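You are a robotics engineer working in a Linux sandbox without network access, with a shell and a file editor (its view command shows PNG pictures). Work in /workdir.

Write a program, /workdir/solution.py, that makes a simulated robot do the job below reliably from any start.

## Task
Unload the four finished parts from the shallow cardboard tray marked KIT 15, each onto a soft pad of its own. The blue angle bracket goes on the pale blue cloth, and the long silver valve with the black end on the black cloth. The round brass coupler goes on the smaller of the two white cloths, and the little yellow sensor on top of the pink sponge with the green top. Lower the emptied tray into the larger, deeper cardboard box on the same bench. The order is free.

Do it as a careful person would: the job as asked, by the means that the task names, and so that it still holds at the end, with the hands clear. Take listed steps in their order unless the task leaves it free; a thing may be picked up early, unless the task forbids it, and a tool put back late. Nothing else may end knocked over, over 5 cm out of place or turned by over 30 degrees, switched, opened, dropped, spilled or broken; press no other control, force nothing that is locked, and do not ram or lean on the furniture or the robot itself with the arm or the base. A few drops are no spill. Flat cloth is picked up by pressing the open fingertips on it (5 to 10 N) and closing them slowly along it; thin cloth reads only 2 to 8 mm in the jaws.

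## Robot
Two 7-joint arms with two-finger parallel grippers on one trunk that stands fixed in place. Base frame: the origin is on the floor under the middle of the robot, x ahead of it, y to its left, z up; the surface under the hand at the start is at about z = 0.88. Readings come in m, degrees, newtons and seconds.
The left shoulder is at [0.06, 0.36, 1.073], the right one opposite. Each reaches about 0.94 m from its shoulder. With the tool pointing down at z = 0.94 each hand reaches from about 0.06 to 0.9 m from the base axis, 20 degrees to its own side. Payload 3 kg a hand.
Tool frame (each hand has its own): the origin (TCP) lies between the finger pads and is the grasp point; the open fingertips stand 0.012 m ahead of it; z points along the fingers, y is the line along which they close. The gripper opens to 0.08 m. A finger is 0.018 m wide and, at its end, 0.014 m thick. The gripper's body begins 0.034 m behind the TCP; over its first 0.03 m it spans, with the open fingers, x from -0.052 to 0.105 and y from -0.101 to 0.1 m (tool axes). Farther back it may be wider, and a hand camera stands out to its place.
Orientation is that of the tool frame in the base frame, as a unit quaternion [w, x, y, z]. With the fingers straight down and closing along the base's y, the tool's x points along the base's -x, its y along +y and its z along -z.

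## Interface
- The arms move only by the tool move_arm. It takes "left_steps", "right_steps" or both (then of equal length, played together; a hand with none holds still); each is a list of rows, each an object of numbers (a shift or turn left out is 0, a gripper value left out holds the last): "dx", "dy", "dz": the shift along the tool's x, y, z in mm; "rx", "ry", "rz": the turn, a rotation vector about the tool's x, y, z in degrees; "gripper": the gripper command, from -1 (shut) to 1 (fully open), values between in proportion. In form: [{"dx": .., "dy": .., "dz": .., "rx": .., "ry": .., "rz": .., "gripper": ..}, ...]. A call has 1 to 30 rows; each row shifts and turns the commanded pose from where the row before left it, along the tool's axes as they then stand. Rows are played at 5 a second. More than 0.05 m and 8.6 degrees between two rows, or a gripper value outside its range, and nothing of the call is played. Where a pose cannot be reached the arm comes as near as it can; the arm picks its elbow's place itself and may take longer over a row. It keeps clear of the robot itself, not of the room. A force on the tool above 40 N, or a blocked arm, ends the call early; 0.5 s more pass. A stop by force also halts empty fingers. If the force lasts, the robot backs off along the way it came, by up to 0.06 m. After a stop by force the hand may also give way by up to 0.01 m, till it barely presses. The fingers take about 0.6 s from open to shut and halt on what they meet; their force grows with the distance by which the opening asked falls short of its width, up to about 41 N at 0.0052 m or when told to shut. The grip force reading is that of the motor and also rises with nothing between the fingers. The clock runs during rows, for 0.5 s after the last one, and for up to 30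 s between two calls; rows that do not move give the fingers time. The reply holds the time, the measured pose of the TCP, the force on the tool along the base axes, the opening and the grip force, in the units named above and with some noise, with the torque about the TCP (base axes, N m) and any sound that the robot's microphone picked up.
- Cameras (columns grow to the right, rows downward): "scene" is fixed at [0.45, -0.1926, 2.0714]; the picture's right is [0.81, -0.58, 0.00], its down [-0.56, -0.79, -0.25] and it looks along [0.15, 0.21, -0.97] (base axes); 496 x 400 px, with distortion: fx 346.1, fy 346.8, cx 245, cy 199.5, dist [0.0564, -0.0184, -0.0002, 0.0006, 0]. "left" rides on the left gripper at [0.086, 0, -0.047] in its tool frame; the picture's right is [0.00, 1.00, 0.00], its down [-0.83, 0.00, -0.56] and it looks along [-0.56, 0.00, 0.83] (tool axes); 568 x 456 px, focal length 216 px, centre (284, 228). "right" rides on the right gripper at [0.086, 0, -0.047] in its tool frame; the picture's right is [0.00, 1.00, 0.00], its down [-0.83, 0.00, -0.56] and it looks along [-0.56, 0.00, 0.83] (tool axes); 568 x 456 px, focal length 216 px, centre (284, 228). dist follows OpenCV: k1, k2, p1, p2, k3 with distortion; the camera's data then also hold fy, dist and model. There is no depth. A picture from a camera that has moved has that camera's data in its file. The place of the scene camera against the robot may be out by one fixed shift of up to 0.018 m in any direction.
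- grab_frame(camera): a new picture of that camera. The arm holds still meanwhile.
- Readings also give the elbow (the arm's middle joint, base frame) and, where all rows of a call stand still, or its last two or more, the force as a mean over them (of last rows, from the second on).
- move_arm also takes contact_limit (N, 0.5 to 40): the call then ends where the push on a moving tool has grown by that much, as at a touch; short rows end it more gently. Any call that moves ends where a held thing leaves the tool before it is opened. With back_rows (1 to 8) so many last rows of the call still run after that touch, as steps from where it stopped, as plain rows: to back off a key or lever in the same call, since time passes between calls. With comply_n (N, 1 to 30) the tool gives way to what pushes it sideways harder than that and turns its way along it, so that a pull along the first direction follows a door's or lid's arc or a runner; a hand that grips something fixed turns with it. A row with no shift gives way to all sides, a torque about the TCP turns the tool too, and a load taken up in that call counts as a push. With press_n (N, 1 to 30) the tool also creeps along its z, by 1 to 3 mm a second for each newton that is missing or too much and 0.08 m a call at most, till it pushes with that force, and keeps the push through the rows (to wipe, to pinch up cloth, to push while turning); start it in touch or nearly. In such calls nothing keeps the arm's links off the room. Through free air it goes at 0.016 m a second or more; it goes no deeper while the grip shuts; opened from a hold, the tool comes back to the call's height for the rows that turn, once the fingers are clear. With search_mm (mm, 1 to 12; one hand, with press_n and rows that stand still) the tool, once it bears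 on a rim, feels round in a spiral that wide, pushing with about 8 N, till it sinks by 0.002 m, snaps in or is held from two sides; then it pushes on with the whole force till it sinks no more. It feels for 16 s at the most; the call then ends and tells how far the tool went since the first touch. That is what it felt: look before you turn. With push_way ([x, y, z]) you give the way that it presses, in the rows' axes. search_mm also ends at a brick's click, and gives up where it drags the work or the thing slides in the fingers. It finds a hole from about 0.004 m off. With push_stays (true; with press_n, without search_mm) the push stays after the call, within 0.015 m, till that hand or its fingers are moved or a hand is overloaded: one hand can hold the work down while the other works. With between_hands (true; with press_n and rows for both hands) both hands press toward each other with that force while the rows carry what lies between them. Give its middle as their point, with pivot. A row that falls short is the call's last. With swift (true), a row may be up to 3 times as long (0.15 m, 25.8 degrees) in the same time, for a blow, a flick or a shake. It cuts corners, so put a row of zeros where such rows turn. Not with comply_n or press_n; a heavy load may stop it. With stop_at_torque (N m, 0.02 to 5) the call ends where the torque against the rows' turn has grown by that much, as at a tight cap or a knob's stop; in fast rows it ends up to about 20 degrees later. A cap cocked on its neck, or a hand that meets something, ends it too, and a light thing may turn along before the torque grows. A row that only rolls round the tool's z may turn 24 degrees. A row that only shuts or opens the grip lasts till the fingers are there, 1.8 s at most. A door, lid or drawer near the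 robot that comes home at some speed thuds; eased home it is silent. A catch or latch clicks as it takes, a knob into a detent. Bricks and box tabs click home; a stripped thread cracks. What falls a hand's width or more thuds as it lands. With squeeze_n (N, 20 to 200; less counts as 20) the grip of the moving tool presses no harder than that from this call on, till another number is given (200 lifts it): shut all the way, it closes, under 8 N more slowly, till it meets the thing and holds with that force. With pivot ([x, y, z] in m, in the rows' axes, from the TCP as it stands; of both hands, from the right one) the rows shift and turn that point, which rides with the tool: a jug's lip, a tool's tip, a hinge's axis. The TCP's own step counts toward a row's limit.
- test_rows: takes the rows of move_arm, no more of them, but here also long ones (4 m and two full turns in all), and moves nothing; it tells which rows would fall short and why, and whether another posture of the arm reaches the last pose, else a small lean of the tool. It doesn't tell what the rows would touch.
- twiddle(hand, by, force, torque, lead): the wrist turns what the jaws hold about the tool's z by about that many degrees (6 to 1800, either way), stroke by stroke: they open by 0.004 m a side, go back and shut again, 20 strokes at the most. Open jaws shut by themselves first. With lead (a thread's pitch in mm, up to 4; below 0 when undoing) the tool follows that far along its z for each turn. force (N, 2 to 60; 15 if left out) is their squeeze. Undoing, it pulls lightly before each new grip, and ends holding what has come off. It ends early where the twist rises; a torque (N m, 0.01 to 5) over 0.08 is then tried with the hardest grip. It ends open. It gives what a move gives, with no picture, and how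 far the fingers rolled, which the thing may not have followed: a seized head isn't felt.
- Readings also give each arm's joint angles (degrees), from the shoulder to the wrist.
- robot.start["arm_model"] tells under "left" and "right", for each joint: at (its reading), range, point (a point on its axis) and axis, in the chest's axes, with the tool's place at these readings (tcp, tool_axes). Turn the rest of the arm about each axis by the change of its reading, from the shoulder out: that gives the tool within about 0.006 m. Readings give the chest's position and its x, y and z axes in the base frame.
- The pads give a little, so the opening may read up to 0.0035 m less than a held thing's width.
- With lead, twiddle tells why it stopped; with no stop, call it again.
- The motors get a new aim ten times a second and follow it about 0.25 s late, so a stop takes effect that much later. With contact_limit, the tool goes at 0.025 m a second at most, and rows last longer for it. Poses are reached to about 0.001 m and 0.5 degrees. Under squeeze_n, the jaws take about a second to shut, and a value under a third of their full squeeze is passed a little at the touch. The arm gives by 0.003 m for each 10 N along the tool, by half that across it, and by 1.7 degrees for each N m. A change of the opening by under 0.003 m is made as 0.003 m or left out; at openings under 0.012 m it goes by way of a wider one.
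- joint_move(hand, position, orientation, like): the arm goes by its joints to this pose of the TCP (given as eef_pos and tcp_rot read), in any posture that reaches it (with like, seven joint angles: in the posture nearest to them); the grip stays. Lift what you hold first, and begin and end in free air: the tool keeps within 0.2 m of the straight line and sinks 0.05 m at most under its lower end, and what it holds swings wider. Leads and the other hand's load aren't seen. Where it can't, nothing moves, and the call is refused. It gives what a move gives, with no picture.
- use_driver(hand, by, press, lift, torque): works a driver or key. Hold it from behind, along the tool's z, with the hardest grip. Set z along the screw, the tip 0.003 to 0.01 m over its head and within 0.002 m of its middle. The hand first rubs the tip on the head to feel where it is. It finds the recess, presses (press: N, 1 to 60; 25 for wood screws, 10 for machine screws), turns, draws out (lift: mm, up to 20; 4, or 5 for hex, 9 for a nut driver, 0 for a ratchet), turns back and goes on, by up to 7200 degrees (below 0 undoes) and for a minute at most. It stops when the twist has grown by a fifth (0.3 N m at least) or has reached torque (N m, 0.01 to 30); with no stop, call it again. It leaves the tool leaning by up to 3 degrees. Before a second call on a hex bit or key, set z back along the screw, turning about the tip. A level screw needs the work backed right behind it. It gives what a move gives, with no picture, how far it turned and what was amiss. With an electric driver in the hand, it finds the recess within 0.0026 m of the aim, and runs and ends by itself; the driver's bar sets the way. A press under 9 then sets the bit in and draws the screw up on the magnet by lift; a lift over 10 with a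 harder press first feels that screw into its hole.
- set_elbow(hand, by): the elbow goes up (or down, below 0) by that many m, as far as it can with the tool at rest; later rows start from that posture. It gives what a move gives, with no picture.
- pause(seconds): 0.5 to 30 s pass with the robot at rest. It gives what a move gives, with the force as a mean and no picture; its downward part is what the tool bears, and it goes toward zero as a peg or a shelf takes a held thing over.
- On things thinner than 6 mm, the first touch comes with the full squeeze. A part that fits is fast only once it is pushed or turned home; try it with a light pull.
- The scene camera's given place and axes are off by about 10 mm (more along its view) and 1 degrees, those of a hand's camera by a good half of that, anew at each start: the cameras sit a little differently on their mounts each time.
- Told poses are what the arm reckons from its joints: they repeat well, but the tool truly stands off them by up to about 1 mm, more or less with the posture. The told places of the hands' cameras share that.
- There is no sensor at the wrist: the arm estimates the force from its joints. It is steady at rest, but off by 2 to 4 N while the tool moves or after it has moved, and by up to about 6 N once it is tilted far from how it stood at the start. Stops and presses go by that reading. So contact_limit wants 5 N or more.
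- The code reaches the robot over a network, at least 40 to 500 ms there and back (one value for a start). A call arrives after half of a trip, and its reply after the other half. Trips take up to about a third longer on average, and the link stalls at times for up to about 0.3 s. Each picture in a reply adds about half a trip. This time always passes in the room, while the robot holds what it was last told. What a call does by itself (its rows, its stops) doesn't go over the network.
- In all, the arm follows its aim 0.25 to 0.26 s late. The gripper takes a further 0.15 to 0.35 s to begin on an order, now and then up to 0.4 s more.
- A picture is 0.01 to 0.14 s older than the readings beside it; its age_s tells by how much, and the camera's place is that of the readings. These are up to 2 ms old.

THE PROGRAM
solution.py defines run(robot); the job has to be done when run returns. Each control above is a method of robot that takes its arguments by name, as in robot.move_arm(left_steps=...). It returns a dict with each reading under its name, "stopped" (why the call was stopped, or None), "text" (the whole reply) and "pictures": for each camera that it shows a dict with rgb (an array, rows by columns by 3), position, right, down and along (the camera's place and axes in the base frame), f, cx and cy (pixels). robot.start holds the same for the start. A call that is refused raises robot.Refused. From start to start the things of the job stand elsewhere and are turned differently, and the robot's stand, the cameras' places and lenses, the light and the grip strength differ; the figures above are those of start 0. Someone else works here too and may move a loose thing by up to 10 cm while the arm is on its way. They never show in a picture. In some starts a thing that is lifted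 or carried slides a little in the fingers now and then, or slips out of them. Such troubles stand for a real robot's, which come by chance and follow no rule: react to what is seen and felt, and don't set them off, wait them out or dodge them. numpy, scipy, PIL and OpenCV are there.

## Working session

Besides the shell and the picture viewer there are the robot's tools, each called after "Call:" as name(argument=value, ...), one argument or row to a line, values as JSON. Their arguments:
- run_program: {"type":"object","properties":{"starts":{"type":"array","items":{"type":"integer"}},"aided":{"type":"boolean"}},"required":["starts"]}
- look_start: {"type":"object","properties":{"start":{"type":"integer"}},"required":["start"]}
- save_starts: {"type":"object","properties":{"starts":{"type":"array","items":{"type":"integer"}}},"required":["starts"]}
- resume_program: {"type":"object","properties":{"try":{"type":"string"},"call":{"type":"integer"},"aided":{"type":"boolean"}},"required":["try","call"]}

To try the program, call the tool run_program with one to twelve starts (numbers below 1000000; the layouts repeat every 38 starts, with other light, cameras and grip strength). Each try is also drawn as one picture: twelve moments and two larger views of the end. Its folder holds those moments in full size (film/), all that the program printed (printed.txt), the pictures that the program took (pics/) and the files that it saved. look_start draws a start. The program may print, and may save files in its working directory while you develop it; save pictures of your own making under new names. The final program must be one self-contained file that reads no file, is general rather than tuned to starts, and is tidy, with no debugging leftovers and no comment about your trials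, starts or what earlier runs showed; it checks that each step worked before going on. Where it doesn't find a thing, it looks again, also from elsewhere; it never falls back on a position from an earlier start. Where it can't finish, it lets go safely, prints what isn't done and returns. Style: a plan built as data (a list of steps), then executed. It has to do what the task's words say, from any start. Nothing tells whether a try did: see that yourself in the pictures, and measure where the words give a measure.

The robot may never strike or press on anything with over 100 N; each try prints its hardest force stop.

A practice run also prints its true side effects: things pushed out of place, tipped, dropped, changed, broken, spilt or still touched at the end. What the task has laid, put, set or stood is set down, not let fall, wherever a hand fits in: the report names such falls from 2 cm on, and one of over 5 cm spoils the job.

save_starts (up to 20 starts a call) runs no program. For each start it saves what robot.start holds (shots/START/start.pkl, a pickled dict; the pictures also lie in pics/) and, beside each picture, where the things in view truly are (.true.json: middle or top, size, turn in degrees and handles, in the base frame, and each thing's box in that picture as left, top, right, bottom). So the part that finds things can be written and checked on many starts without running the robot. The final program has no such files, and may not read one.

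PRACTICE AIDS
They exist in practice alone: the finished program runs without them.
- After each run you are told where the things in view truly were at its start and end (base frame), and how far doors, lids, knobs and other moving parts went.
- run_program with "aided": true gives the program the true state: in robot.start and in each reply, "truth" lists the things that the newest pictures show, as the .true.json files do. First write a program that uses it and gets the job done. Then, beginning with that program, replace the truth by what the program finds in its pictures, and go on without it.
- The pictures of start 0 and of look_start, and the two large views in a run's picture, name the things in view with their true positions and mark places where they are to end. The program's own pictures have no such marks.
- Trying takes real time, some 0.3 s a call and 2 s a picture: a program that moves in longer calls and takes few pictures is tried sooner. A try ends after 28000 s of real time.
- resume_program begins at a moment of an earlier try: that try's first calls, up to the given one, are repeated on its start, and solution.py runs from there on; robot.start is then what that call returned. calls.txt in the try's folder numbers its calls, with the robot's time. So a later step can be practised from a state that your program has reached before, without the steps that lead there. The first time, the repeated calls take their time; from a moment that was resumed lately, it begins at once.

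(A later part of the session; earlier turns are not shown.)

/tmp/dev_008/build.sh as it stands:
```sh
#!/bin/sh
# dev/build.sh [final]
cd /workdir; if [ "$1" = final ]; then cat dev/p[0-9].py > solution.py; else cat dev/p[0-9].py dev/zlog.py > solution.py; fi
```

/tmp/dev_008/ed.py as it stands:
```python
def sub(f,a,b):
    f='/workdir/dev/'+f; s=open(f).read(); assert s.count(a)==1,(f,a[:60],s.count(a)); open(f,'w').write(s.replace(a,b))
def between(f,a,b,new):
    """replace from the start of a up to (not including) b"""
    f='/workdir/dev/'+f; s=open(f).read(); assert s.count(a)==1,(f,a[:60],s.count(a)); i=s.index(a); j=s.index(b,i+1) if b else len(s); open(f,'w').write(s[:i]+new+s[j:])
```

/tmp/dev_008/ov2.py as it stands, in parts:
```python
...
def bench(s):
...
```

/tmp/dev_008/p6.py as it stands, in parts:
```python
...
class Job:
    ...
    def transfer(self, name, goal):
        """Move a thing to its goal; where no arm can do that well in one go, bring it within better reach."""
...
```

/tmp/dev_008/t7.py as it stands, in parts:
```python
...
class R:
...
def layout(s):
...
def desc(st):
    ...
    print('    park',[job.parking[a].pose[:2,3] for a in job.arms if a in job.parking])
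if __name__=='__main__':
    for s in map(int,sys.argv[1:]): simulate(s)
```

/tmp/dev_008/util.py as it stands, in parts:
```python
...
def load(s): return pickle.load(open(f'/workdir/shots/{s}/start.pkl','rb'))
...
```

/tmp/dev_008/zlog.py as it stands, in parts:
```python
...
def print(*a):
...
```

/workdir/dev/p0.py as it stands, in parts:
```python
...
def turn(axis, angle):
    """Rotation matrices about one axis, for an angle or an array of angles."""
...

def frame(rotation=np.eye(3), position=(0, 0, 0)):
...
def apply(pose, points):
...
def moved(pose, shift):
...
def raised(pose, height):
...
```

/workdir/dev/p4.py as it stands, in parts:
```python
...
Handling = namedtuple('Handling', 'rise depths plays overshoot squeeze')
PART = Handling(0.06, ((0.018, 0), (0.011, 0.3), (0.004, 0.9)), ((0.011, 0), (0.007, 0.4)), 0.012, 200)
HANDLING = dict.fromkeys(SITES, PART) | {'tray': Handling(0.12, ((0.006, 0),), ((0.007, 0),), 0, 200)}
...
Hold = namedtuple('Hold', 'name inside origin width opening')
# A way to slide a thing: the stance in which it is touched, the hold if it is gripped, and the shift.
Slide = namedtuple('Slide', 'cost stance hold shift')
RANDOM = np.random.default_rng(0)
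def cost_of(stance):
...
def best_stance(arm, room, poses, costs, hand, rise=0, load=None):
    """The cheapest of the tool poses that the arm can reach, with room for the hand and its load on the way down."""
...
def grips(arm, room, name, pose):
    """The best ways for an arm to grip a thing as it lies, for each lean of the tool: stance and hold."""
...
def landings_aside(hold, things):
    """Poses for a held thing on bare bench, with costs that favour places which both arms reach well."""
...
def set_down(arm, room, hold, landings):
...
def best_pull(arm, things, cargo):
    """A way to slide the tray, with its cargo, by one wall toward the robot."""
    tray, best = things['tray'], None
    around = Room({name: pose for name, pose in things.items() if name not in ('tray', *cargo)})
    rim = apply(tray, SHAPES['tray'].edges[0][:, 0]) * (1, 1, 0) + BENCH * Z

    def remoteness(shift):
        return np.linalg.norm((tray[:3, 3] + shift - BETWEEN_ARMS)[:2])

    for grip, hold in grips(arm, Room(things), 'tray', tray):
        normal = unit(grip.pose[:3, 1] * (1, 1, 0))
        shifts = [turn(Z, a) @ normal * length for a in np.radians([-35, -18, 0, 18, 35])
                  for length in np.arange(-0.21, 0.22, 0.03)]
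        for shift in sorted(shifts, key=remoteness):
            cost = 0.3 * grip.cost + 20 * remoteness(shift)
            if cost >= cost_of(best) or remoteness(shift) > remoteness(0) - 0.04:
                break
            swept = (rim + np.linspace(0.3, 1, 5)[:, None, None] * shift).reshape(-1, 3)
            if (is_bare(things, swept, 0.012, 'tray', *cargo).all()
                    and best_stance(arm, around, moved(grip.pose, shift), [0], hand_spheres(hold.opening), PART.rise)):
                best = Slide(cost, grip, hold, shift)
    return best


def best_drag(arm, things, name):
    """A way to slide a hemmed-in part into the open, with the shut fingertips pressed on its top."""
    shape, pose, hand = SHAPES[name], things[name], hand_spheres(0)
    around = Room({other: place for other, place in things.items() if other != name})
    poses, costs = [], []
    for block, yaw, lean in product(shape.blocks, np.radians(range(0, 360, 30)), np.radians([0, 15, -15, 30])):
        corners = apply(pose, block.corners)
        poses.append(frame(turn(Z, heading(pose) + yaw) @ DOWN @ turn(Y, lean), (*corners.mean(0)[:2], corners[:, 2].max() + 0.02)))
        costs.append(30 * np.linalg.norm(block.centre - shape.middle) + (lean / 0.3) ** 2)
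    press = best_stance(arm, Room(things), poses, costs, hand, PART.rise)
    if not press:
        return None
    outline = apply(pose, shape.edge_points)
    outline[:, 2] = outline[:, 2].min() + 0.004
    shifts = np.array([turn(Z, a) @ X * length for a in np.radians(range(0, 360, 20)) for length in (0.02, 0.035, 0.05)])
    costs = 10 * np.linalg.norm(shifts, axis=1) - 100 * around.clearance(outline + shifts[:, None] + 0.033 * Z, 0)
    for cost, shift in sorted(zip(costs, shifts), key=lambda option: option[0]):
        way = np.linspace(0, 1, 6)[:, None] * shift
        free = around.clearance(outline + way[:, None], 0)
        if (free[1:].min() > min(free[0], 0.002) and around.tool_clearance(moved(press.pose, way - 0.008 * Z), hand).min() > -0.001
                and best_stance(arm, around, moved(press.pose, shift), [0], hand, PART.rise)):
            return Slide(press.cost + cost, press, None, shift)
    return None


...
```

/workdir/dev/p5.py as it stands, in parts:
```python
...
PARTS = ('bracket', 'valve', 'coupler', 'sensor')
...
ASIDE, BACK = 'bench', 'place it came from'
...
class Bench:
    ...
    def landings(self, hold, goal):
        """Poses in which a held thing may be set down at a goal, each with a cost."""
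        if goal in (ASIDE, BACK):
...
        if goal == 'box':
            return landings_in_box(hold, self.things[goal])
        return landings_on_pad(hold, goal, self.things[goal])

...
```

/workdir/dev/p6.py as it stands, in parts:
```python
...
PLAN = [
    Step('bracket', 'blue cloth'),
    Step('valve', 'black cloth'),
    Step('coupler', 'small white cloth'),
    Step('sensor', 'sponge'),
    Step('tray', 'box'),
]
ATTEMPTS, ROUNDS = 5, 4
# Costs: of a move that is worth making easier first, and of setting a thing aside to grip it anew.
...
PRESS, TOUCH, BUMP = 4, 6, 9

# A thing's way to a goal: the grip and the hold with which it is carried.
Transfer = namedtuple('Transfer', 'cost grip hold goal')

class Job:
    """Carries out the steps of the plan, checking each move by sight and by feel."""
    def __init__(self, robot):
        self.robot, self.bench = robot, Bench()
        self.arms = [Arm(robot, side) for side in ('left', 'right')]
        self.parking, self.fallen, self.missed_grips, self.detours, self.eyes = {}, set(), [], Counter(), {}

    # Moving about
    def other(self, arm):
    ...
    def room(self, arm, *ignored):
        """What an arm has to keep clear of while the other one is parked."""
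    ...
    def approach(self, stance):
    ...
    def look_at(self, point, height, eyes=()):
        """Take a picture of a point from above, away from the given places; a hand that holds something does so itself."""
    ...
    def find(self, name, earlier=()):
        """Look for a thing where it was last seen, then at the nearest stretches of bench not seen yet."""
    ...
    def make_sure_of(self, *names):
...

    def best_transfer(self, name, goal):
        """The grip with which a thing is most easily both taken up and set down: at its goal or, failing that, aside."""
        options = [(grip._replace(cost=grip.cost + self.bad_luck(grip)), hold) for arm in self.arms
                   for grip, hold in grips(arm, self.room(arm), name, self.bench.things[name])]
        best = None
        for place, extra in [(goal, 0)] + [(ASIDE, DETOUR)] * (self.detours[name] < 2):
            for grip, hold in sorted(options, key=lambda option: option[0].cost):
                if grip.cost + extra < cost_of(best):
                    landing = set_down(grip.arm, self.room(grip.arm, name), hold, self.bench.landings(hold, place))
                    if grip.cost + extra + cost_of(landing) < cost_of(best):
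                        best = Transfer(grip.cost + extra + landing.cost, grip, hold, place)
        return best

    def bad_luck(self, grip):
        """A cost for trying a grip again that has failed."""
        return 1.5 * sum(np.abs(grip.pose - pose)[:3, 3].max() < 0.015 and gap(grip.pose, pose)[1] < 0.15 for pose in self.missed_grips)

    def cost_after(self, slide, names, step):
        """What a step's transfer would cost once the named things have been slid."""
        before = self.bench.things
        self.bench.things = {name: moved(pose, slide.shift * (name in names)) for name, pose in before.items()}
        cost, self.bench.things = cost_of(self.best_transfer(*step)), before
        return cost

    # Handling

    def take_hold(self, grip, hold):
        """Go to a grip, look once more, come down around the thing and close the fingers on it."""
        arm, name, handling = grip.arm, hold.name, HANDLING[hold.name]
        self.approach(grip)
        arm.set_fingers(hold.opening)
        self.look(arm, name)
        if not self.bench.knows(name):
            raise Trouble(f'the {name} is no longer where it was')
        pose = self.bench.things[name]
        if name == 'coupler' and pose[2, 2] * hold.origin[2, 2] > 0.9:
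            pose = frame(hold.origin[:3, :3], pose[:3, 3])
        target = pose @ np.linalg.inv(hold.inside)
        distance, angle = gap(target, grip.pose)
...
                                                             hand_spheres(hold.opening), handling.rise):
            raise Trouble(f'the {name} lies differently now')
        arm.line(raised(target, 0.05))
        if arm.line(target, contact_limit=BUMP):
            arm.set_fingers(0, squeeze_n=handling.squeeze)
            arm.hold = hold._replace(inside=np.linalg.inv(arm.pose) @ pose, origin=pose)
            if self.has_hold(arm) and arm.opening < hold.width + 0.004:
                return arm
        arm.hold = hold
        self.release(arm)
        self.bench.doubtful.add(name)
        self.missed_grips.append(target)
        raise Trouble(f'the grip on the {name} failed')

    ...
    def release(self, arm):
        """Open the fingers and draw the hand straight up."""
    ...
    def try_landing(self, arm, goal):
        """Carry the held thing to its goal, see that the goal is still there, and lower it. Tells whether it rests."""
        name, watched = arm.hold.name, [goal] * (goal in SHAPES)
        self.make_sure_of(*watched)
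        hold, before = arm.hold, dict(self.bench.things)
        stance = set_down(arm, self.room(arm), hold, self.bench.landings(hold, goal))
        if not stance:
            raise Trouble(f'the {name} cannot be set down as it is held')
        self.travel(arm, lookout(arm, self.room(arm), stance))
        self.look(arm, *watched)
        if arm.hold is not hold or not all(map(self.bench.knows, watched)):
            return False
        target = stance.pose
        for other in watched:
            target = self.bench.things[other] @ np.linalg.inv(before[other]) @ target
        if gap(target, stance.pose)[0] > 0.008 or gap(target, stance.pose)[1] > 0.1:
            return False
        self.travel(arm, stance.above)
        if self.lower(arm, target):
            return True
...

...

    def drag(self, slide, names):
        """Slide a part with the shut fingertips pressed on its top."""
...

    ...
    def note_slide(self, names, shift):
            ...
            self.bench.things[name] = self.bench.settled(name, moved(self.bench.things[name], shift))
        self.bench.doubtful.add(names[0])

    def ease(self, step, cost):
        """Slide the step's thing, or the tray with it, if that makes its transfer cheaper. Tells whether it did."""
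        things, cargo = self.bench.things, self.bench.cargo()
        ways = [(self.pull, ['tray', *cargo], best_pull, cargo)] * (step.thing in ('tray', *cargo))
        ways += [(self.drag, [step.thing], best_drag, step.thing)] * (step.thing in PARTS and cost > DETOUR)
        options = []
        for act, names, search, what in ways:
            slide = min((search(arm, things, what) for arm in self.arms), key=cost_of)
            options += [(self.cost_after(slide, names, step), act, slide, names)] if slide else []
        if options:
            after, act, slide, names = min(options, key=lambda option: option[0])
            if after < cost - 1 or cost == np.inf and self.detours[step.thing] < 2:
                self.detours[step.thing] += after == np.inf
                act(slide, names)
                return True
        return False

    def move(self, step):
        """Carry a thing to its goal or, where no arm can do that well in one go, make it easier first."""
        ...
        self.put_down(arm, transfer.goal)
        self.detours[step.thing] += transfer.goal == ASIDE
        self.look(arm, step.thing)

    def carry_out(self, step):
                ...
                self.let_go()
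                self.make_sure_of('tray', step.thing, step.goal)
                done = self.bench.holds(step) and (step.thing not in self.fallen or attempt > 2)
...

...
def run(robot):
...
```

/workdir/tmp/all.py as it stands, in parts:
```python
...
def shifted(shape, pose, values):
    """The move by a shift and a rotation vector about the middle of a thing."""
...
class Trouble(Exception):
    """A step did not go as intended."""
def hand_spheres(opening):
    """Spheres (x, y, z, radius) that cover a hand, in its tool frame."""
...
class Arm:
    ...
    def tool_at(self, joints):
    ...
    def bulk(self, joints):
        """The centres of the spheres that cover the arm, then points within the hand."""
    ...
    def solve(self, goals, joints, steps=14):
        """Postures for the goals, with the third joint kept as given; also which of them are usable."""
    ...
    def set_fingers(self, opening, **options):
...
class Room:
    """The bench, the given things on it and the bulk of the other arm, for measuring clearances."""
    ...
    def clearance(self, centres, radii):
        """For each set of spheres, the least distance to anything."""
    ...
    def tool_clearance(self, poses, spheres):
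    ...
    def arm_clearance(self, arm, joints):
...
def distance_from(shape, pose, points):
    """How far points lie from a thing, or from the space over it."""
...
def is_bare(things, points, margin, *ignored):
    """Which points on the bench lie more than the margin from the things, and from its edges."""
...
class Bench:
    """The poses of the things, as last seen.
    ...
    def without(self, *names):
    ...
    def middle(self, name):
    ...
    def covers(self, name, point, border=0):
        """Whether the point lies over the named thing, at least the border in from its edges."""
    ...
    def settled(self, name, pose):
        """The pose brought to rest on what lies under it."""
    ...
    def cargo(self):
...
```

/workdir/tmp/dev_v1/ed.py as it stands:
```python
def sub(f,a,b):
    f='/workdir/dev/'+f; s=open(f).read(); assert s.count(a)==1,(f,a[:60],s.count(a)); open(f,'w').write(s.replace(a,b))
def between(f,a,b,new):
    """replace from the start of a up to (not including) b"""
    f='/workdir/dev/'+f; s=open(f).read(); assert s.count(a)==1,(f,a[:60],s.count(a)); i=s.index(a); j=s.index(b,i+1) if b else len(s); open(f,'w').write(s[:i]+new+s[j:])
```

```bash
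cd /workdir; cat > /tmp/e.py <<'E'
import sys; sys.path.insert(0,'/workdir/dev')
from ed import *
sub('p6.py',"self.make_sure_of('tray', step.thing, step.goal)","self.make_sure_of(*step)")
sub('p6.py',"        self.bench.doubtful.add(names[0])\n","        self.bench.doubtful.add(names[0])\n        self.find(names[0])\n")
E
python /tmp/e.py; cat > dev/mock.py <<'E'
"""logic test without physics or pictures: python dev/mock.py layout:seed ... (seed 0 = no disturbance)"""
import sys,traceback; sys.path.insert(0,'/workdir/dev')
import t7, lib
from t7 import *
class Fake:
    def __init__(s,arm): s.p=arm.pose@NOMINAL_MOUNT
    def pose(s): return s.p
    def blank_out(s,*a): pass
def episode(s,seed,verbose=False):
    rng=np.random.default_rng(seed*100+s); W=Bench(); W.things=layout(s); r=R(); r.start=U.load(s); log=[]; st=dict(held=None,worst=(1,''),n=0,moved=not seed,slips=2*(seed%2),zmax=0)
    lib.print=lambda *a:log.append(' '.join(map(str,a)))
    def free(n,p):
        sh=SHAPES[n]; pts=apply(p,sh.edge_points)
        if n in PARTS: return Room(W.without(n)).clearance(pts+.004*Z,0)>.0005 and is_bare({'mixer':W.things['mixer']},pts,0).all()
        return is_bare(W.without(n,*PARTS),pts*(1,1,0)+BENCH*Z,.005).all()
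    def person(n):
        for _ in range(200):
            d=turn(Z,rng.uniform(0,7))@X*rng.uniform(.04,.1); p=moved(W.things[n],d)
            if free(n,p) and (n not in W.cargo() or W.covers('tray',apply(p,SHAPES[n].middle[None])[0])):
                for c in W.cargo()*(n=='tray'): W.things[c]=moved(W.things[c],d)
                W.things[n]=p; st['moved']=True; log.append('<%s moved %s>'%(n,d[:2].round(2))); return
    def noisy(n): 
        p=W.things[n]; return shifted(SHAPES[n],p,np.r_[rng.normal(0,.001,2),0,0,0,rng.normal(0,.0015/SHAPES[n].radius)])@p
    def see(job,n): job.bench.things[n]=noisy(n); job.bench.doubtful.discard(n); job.bench.fresh.add(n)
    def check(arm,qs,what):
        h=st['held']; room=Room(W.without(h and h[0]),job.other(arm).bulk(job.other(arm).joints)); c=min(room.arm_clearance(arm,qs).min(),room.tool_clearance(arm.tool_at(qs),hand_spheres(arm.opening)).min() if what=='swing' else 1)
        if c<st['worst'][0]: st['worst']=(round(c,3),what)
    def put(arm,q):
        arm.joints=q; arm.pose=arm.tool_at(q); arm.stopped=None; st['n']+=1
        if st['held'] and st['held'][2] is arm: W.things[st['held'][0]]=arm.pose@st['held'][1]
    def swing(arm,q):
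        qs=np.linspace(arm.joints,q,20); h=st['held']
        if h and h[2] is arm and st['slips'] and rng.random()<.3:
            k=rng.integers(1,20); put(arm,qs[k]); n=h[0]; sh=SHAPES[n]
            for _ in range(50):
                p=W.settled(n,frame(turn(Z,rng.uniform(0,7))@sh.rests[rng.integers(len(sh.rests))] if n in PARTS and rng.random()<.5 else W.things[n][:3,:3],W.things[n][:3,3]+rng.normal(0,.02,3)))
                if free(n,p):
                    W.things[n]=p; st['held']=None; st['slips']-=1; arm.opening=0; arm.stopped='left'; raise Trouble('slip')
        check(arm,qs,'swing'); put(arm,q); st['zmax']=max(st['zmax'],arm.pose[2,3]*bool(h))
    def line(arm,goal,speed=0,contact_limit=None,press_n=None,**k):
        h=st['held']; stop=None
        if contact_limit and h and contact_limit<15:
            p=goal@h[1]; d=apply(W.settled(h[0],p),SHAPES[h[0]].corners)[:,2].min()-apply(p,SHAPES[h[0]].corners)[:,2].min()
            if d>0: goal=raised(goal,d); stop='touch'
        under=[n for n in PARTS if distance_from(SHAPES[n],W.things[n],arm.pose[None,:3,3])[0]<.001]
        if contact_limit==TOUCH and not h and under: goal=raised(goal,.01); stop='touch'
        if press_n: W.things[under[0]]=moved(W.things[under[0]],(goal-arm.pose)[:3,3]); log.append('<drag %s>'%under[0])
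        if contact_limit==20:
            log.append('<pull>')
            for c in W.cargo(): W.things[c]=moved(W.things[c],(goal-arm.pose)[:3,3])
        q,ok=arm.solve(goal[None],arm.joints[None])
        if not ok[0]: log.append('<line marginal>')
        check(arm,np.linspace(arm.joints,q[0],5),'line'); put(arm,q[0]); arm.stopped=stop; return not stop
    def fingers(arm,o,**k):
        if st['held'] and o>0: n=st['held'][0]; W.things[n]=W.settled(n,W.things[n]); st['held']=None
        arm.opening=o
        if k and np.linalg.norm((W.things[st['want'].name]-job.bench.things[st['want'].name])[:3,3])<.008:
            n=st['want'].name; st['held']=(n,np.linalg.inv(arm.pose)@W.things[n],arm); arm.opening=st['want'].width
    job=Job(r); r.pause=lambda **k:None
    for a in job.arms: a.swing=swing.__get__(a); a.line=line.__get__(a); a.set_fingers=fingers.__get__(a); a.look=lambda a=a:Fake(a); a.read=lambda x:None
    def update(view,wanted=(),held=None):
        for n in SEARCH_ORDER:
            if n!=held and (n in wanted or np.linalg.norm(view.pose()[:3,3]-W.middle(n))<.25): see(job,n)
    job.bench.update=update; job.check_seat=lambda a,v:job.bench.things.update({a.hold.name:a.pose@a.hold.inside})
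    job.find=lambda n,e=():(job.look_at(W.middle(n)*(1,1,0)+.93*Z,.17+SHAPES[n].radius*.8),see(job,n))
    def survey(): job.bench.things={n:noisy(n) for n in W.things}; job.bench.things['mixer']=moved(W.things['mixer'],np.r_[rng.normal(0,.003,2),0])
    job.survey=survey; take,mv=job.take_hold,job.move; when=rng.integers(5); step=[None]
    def take_hold(g,h):
        st['want']=h
        if not st['moved'] and step[0]==PLAN[when]: person(step[0][int(rng.random()<.4)])
        if verbose: log.append('[%s %s]'%(h.name,desc(g)))
        return take(g,h)
    def move(x): step[0]=x; mv(x)
    job.take_hold,job.move=take_hold,move; old=lib.Job; lib.Job=lambda r:job; t=time.process_time()
    try: lib.run(r)
    except Exception: log.append(traceback.format_exc())
    lib.Job=old; ok=all(map(W.holds,PLAN)) and not st['held']
    print('%d:%d'%(s,seed),'ok' if ok else 'FAIL','n%d cpu%.0f z%.2f'%(st['n'],time.process_time()-t,st['zmax']),st['worst'] if st['worst'][0]<.004 else '',*['detours']*bool(+job.detours),*[x for x in dict.fromkeys(log) if not x.startswith('done') and x!='slip'],sep=' | ',flush=True)
    return job,W
if __name__=='__main__':
    for a in sys.argv[1:]: episode(*map(int,a.split(':')))
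E
export OMP_NUM_THREADS=1; timeout 500 python dev/mock.py 0:0 1:0 3:0 27:0 22:0 2>&1 | cut -c1-900 & timeout 500 python dev/mock.py 2:0 8:0 14:0 18:0 25:0 2>&1 | cut -c1-900; wait
```

```text
0:0 | ok | n58 cpu18 z1.11 | 
1:0 | ok | n62 cpu20 z1.11 |  | the sensor lies differently now
3:0 | ok | n59 cpu28 z1.12 | (np.float64(0.002), 'swing') | the bracket lies differently now | the sensor lies differently now
27:0 | ok | n63 cpu23 z1.13 | 
22:0 | FAIL | n16 cpu3 z0.97 |  | <pull> | Traceback (most recent call last):
  File "/workdir/dev/mock.py", line 75, in episode
    try: lib.run(r)
         ~~~~~~~^^^
  File "/workdir/tmp/all.py", line 1572, in run
    job.carry_out(step)
    ~~~~~~~~~~~~~^^^^^^
  File "/workdir/tmp/all.py", line 1549, in carry_out
    self.move(step)
    ~~~~~~~~~^^^^^^
  File "/workdir/dev/mock.py", line 73, in move
    def move(x): step[0]=x; mv(x)
                            ~~^^^
  File "/workdir/tmp/all.py", line 1526, in move
    transfer = self.best_transfer(*step)
  File "/workdir/tmp/all.py", line 1340, in best_transfer
    for place, extra in [(goal, 0)] + [(ASIDE, DETOUR)] * (self.detours[name] < 2):
                                      ~~~~~~~~~~~~~~~~~~^~~~~~~~~~~~~~~~~~~~~~~~~~
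TypeError: can't multiply sequence by non-int of type 'numpy.bool'

2:0 | FAIL | n39 cpu17 z0.98 |  | the sensor lies differently now | <drag sensor> | Traceback (most recent call last):
  File "/workdir/dev/mock.py", line 75, in episode
    try: lib.run(r)
         ~~~~~~~^^^
  File "/workdir/tmp/all.py", line 1572, in run
    job.carry_out(step)
    ~~~~~~~~~~~~~^^^^^^
  File "/workdir/tmp/all.py", line 1549, in carry_out
    self.move(step)
    ~~~~~~~~~^^^^^^
  File "/workdir/dev/mock.py", line 73, in move
    def move(x): step[0]=x; mv(x)
                            ~~^^^
  File "/workdir/tmp/all.py", line 1526, in move
    transfer = self.best_transfer(*step)
  File "/workdir/tmp/all.py", line 1340, in best_transfer
    for place, extra in [(goal, 0)] + [(ASIDE, DETOUR)] * (self.detours[name] < 2):
                                      ~~~~~~~~~~~~~~~~~~^~~~~~~~~~~~~~~~~~~~~~~~~~
TypeError: can't multiply sequence by non-int of type 'numpy.bool'

8:0 | ok | n61 cpu22 z1.11 | 
14:0 | FAIL | n34 cpu16 z0.99 |  | the sensor lies differently now | Traceback (most recent call last):
  File "/workdir/dev/mock.py", line 75, in episode
    try: lib.run(r)
         ~~~~~~~^^^
  File "/workdir/tmp/all.py", line 1572, in run
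    job.carry_out(step)
    ~~~~~~~~~~~~~^^^^^^
  File "/workdir/tmp/all.py", line 1549, in carry_out
    self.move(step)
    ~~~~~~~~~^^^^^^
  File "/workdir/dev/mock.py", line 73, in move
    def move(x): step[0]=x; mv(x)
                            ~~^^^
  File "/workdir/tmp/all.py", line 1527, in move
    if cost_of(transfer) > AWKWARD and self.ease(step, cost_of(transfer)):
                                       ~~~~~~~~~^^^^^^^^^^^^^^^^^^^^^^^^^
  File "/workdir/tmp/all.py", line 1511, in ease
    ways += [(self.drag, [step.thing], best_drag, step.thing)] * (step.thing in PARTS and cost > DETOUR)
            ~~~~~~~~~~~~~~~~~~~~~~~~~~~~~~~~~~~~~~~~~~~~~~~~~~~^~~~~~~~~~~~~~~~~~~~~~~~~~~~~~~~~~~~~~~~~
TypeError: can't multiply sequence by non-int of type 'numpy.bool'

18:0 | ok | n67 cpu27 z1.11 |  | the bracket lies differently now
25:0 | ok | n62 cpu22 z1.11 | (np.float64(0.002), 'swing')
```

```bash
cd /workdir; cat > /tmp/e.py <<'E'
import sys; sys.path.insert(0,'/workdir/dev')
from ed import *
between('p6.py',"    def best_transfer(","    def bad_luck(",'''    def best_transfer(self, name, goal):
        """The grip with which a thing is most easily both taken up and set down: at its goal or, failing that, aside."""
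        options = [(grip.cost + self.bad_luck(grip), grip, hold) for arm in self.arms
                   for grip, hold in grips(arm, self.room(arm), name, self.bench.things[name])]
        places, best = {goal: 0, ASIDE: DETOUR} if self.detours[name] < DETOURS else {goal: 0}, None
        for place, (cost, grip, hold) in product(places, sorted(options, key=lambda option: option[0])):
            if cost + places[place] < cost_of(best):
                landing = set_down(grip.arm, self.room(grip.arm, name), hold, self.bench.landings(hold, place))
                best = min(best, Transfer(cost + places[place] + cost_of(landing), grip, hold, place), key=cost_of)
        return best

''')
between('p6.py',"    def ease(","    def move(",'''    def ease(self, step, cost):
        """Slide the step's thing, or the tray with it, if that makes its transfer cheaper. Tells whether it did."""
        things, cargo, slides = self.bench.things, self.bench.cargo(), []
        if step.thing in ('tray', *cargo):
            slides.append(min((best_pull(arm, things, cargo) for arm in self.arms), key=cost_of))
        if step.thing in PARTS and cost > HARD:
            slides.append(min((best_drag(arm, things, step.thing) for arm in self.arms), key=cost_of))
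        slide = min((slide._replace(cost=self.cost_after(slide, step)) for slide in slides if slide), key=cost_of, default=None)
        if not slide or not (slide.cost < cost - 1 or cost == np.inf) or self.slides[step.thing] == SLIDES:
            return False
        self.slides[step.thing] += 1
        shift = self.pull(slide) if slide.hold else self.drag(slide)
        for name in slide.names:
            self.bench.things[name] = self.bench.settled(name, moved(self.bench.things[name], shift))
        self.bench.doubtful.add(slide.names[0])
        return True

''')
between('p6.py',"    def drag(","    def ease(",'''    def drag(self, slide):
        """Slide a part with the shut fingertips pressed on its top. Tells the shift."""
        arm, press = slide.stance.arm, slide.stance.pose
        self.approach(slide.stance)
        arm.set_fingers(0)
        arm.line(raised(press, 0.025))
        arm.line(raised(press, -0.018), speed=0.02, contact_limit=TOUCH)
        start = arm.pose
        if arm.stopped and start[2, 3] < press[2, 3] + 0.003:
            arm.line(moved(start, slide.shift), speed=0.02, press_n=PRESS)
        shift = (arm.pose - start)[:3, 3]
        arm.line(raised(arm.pose, PART.rise))
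        return shift

    def pull(self, slide):
        """Slide the tray by one of its walls. Tells the shift."""
        arm = self.take_hold(slide.stance, slide.hold)
        start = arm.pose
        arm.line(moved(start, slide.shift), contact_limit=DRAG)
        shift = (arm.pose - start)[:3, 3]
        self.release(arm)
        return shift

''')
between('p6.py',"    def cost_after(","    # Handling",'''    def cost_after(self, slide, step):
        """What a step's transfer would cost after a slide."""
        before = self.bench.things
        self.bench.things = before | {name: moved(before[name], slide.shift) for name in slide.names}
        cost, self.bench.things = cost_of(self.best_transfer(*step)), before
        return cost

''')
sub('p6.py',"self.make_sure_of(*step)","self.make_sure_of(*step)")
sub('p6.py',"        self.bench.doubtful.add(slide.names[0])\n","        self.bench.doubtful.add(slide.names[0])\n        self.find(slide.names[0])\n")
sub('p6.py',"        self.parking, self.fallen, self.missed_grips, self.detours, self.eyes = {}, set(), [], Counter(), {}\n","""        self.parking, self.eyes, self.fallen, self.missed_grips = {}, {}, set(), []
        self.detours, self.slides = Counter(), Counter()
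""")
between('p6.py',"ATTEMPTS, ROUNDS = ","\n# A thing's way","""ATTEMPTS, ROUNDS, DETOURS, SLIDES = 5, 4, 2, 3
# Costs of a transfer: worth pulling the tray nearer for, worth dragging the part for; of a stop to grip it anew.
AWKWARD, HARD, DETOUR = 5.5, 8, 20
# Forces (N): of a light press, of a touch, of something in the way, and of something in the way of a sliding tray.
PRESS, TOUCH, BUMP, DRAG = 4, 6, 9, 20
""")
sub('p6.py',"[goal] * (goal in SHAPES)","[goal] if goal in SHAPES else []")
sub('p6.py',"        self.detours[step.thing] += transfer.goal == ASIDE\n","        if transfer.goal == ASIDE:\n            self.detours[step.thing] += 1\n")
sub('p5.py',"""        if goal in (ASIDE, BACK):
            return landings_aside(hold, self.things) + [(hold.origin, -5)] * (goal == BACK)
""","""        if goal == ASIDE:
            return landings_aside(hold, self.things)
        if goal == BACK:
            return [(hold.origin, 0)] + [(pose, cost + 5) for pose, cost in landings_aside(hold, self.things)]
""")
sub('p4.py',"the stance in which it is touched, the hold if it is gripped, and the shift.\nSlide = namedtuple('Slide', 'cost stance hold shift')","the stance in which it is touched, the hold if it is gripped, the shift, all that it moves.\nSlide = namedtuple('Slide', 'cost stance hold shift names')")
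sub('p4.py',"Slide(cost, grip, hold, shift)","Slide(cost, grip, hold, shift, ('tray', *cargo))")
sub('p4.py',"Slide(press.cost + cost, press, None, shift)","Slide(press.cost + cost, press, None, shift, (name,))")
E
python /tmp/e.py; sed -i "s/if verbose: log.append('\[%s %s\]'%(h.name,desc(g)))/if verbose: log.append('[%s %s w%.0f o%.0f z%.0f cl%.1f]'%(h.name,desc(g),1000*h.width,1000*h.opening,1000*(g.pose[2,3]-BENCH),1000*job.room(g.arm).tool_clearance(moved(g.pose,np.linspace(0,.06,7)[:,None]*Z),hand_spheres(h.opening)).min()))/" dev/mock.py
export OMP_NUM_THREADS=1; timeout 500 python dev/mock.py 1:0:1 3:0:1 22:0:1 2>&1 | cut -c1-900 & timeout 500 python dev/mock.py 2:0:1  14:0:1 18:0:1 2>&1 | cut -c1-900; wait
```

```text
1:0 | ok | n62 cpu20 z1.11 |  | [bracket l c2.2 lean 12 yaw  -2 q3=  0 w60 o74 z38 cl4.7] | [valve r c3.0 lean 18 yaw  90 q3=  0 w30 o44 z33 cl3.5] | [coupler l c1.4 lean 30 yaw -79 q3=  0 w25 o47 z28 cl6.7] | [sensor l c2.7 lean  6 yaw -88 q3=  0 w26 o40 z22 cl1.9] | the sensor lies differently now | [sensor l c2.8 lean  0 yaw -89 q3=  0 w26 o40 z22 cl1.3] | [tray l c0.1 lean  0 yaw  -1 q3=  0 w4 o18 z39 cl8.0]
3:0 | ok | n59 cpu26 z1.12 | (np.float64(0.002), 'swing') | [bracket l c2.0 lean  6 yaw -91 q3=  0 w5 o19 z38 cl2.7] | the bracket lies differently now | [bracket l c1.9 lean  0 yaw-180 q3=  0 w60 o74 z38 cl5.8] | [valve l c3.0 lean 12 yaw -91 q3=  0 w30 o44 z33 cl3.3] | [coupler l c0.8 lean 18 yaw -40 q3=  0 w25 o47 z28 cl8.2] | [sensor l c2.1 lean  0 yaw -94 q3=  0 w26 o40 z22 cl2.7] | the sensor lies differently now | [sensor l c2.7 lean  6 yaw -86 q3=  0 w26 o40 z22 cl1.5] | [tray l c0.2 lean  0 yaw 180 q3=  0 w4 o18 z39 cl8.0]
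22:0 | ok | n66 cpu18 z1.11 |  | [bracket r c2.3 lean  0 yaw  89 q3=  0 w5 o19 z38 cl2.3] | [tray r c0.2 lean  0 yaw  90 q3=  0 w4 o18 z39 cl8.0] | <pull> | [valve r c2.2 lean  6 yaw  91 q3=  0 w30 o44 z33 cl4.6] | [coupler r c0.5 lean  6 yaw 134 q3=  0 w25 o47 z28 cl7.6] | [sensor r c1.9 lean  6 yaw  88 q3=  0 w26 o40 z22 cl3.2] | [tray l c0.2 lean  0 yaw -89 q3=  0 w4 o18 z39 cl8.0]
2:0 | ok | n68 cpu21 z1.11 |  | [bracket r c2.1 lean  6 yaw  -5 q3=  0 w60 o74 z38 cl4.8] | [valve l c3.0 lean 12 yaw -89 q3=  0 w30 o44 z33 cl4.4] | [coupler r c0.6 lean  6 yaw  60 q3=  0 w25 o47 z28 cl8.4] | [sensor r c2.3 lean 18 yaw -91 q3=  0 w26 o40 z22 cl2.9] | the sensor lies differently now | <drag sensor> | [sensor r c1.3 lean 18 yaw -92 q3=  0 w26 o48 z22 cl4.1] | [tray l c0.2 lean  0 yaw -91 q3=  0 w4 o18 z39 cl8.0]
14:0 | ok | n71 cpu25 z1.11 | (np.float64(0.001), 'swing') | [bracket l c1.7 lean 18 yaw  -6 q3=  0 w60 o80 z38 cl6.1] | [valve r c4.3 lean 20 yaw  92 q3=  0 w30 o44 z33 cl1.2] | [coupler l c1.4 lean 30 yaw -79 q3=  0 w25 o47 z28 cl6.6] | [sensor l c1.3 lean  6 yaw -91 q3=  0 w26 o40 z22 cl5.2] | the sensor lies differently now | <drag sensor> | [sensor l c0.7 lean  6 yaw -90 q3=  0 w26 o48 z22 cl5.2] | [tray r c0.2 lean  0 yaw  90 q3=  0 w4 o18 z39 cl7.2]
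18:0 | ok | n67 cpu27 z1.11 |  | [bracket l c2.5 lean 20 yaw -92 q3=  0 w5 o19 z45 cl3.8] | the bracket lies differently now | [bracket l c2.2 lean 12 yaw 179 q3=  0 w60 o74 z38 cl4.7] | [valve r c2.9 lean 18 yaw  87 q3=  0 w30 o44 z33 cl3.7] | [coupler l c1.4 lean 30 yaw-149 q3=  0 w25 o47 z28 cl6.3] | [sensor l c1.9 lean  6 yaw  91 q3=  0 w26 o40 z22 cl3.4] | [tray r c0.2 lean  0 yaw  90 q3=  0 w4 o18 z39 cl8.0]
```

```bash
cd /workdir; cat > /tmp/e.py <<'E'
import sys; sys.path.insert(0,'/workdir/dev')
from ed import *
sub('p4.py',"((0.011, 0), (0.007, 0.4)), 0.012","((0.011, 0), (0.007, 0.4), (0.005, 1.4)), 0.012")
between('p6.py',"        if distance > 0.02 or angle > 0.3","            raise Trouble(f'the {name} lies differently","""        hand = hand_spheres(hold.opening) - (0, 0, 0, 0.001)
        if distance > 0.02 or angle > 0.3 or not best_stance(arm, self.room(arm), target, [0], hand, handling.rise):
""")
E
python /tmp/e.py; dev/build.sh; export OMP_NUM_THREADS=1; (for s in $(seq 0 27); do echo $s:1 $s:2; done | xargs -n4 -P1 timeout 900 python dev/mock.py > tmp/mock1.txt 2>&1 &) ; echo started
```

```text
started
```

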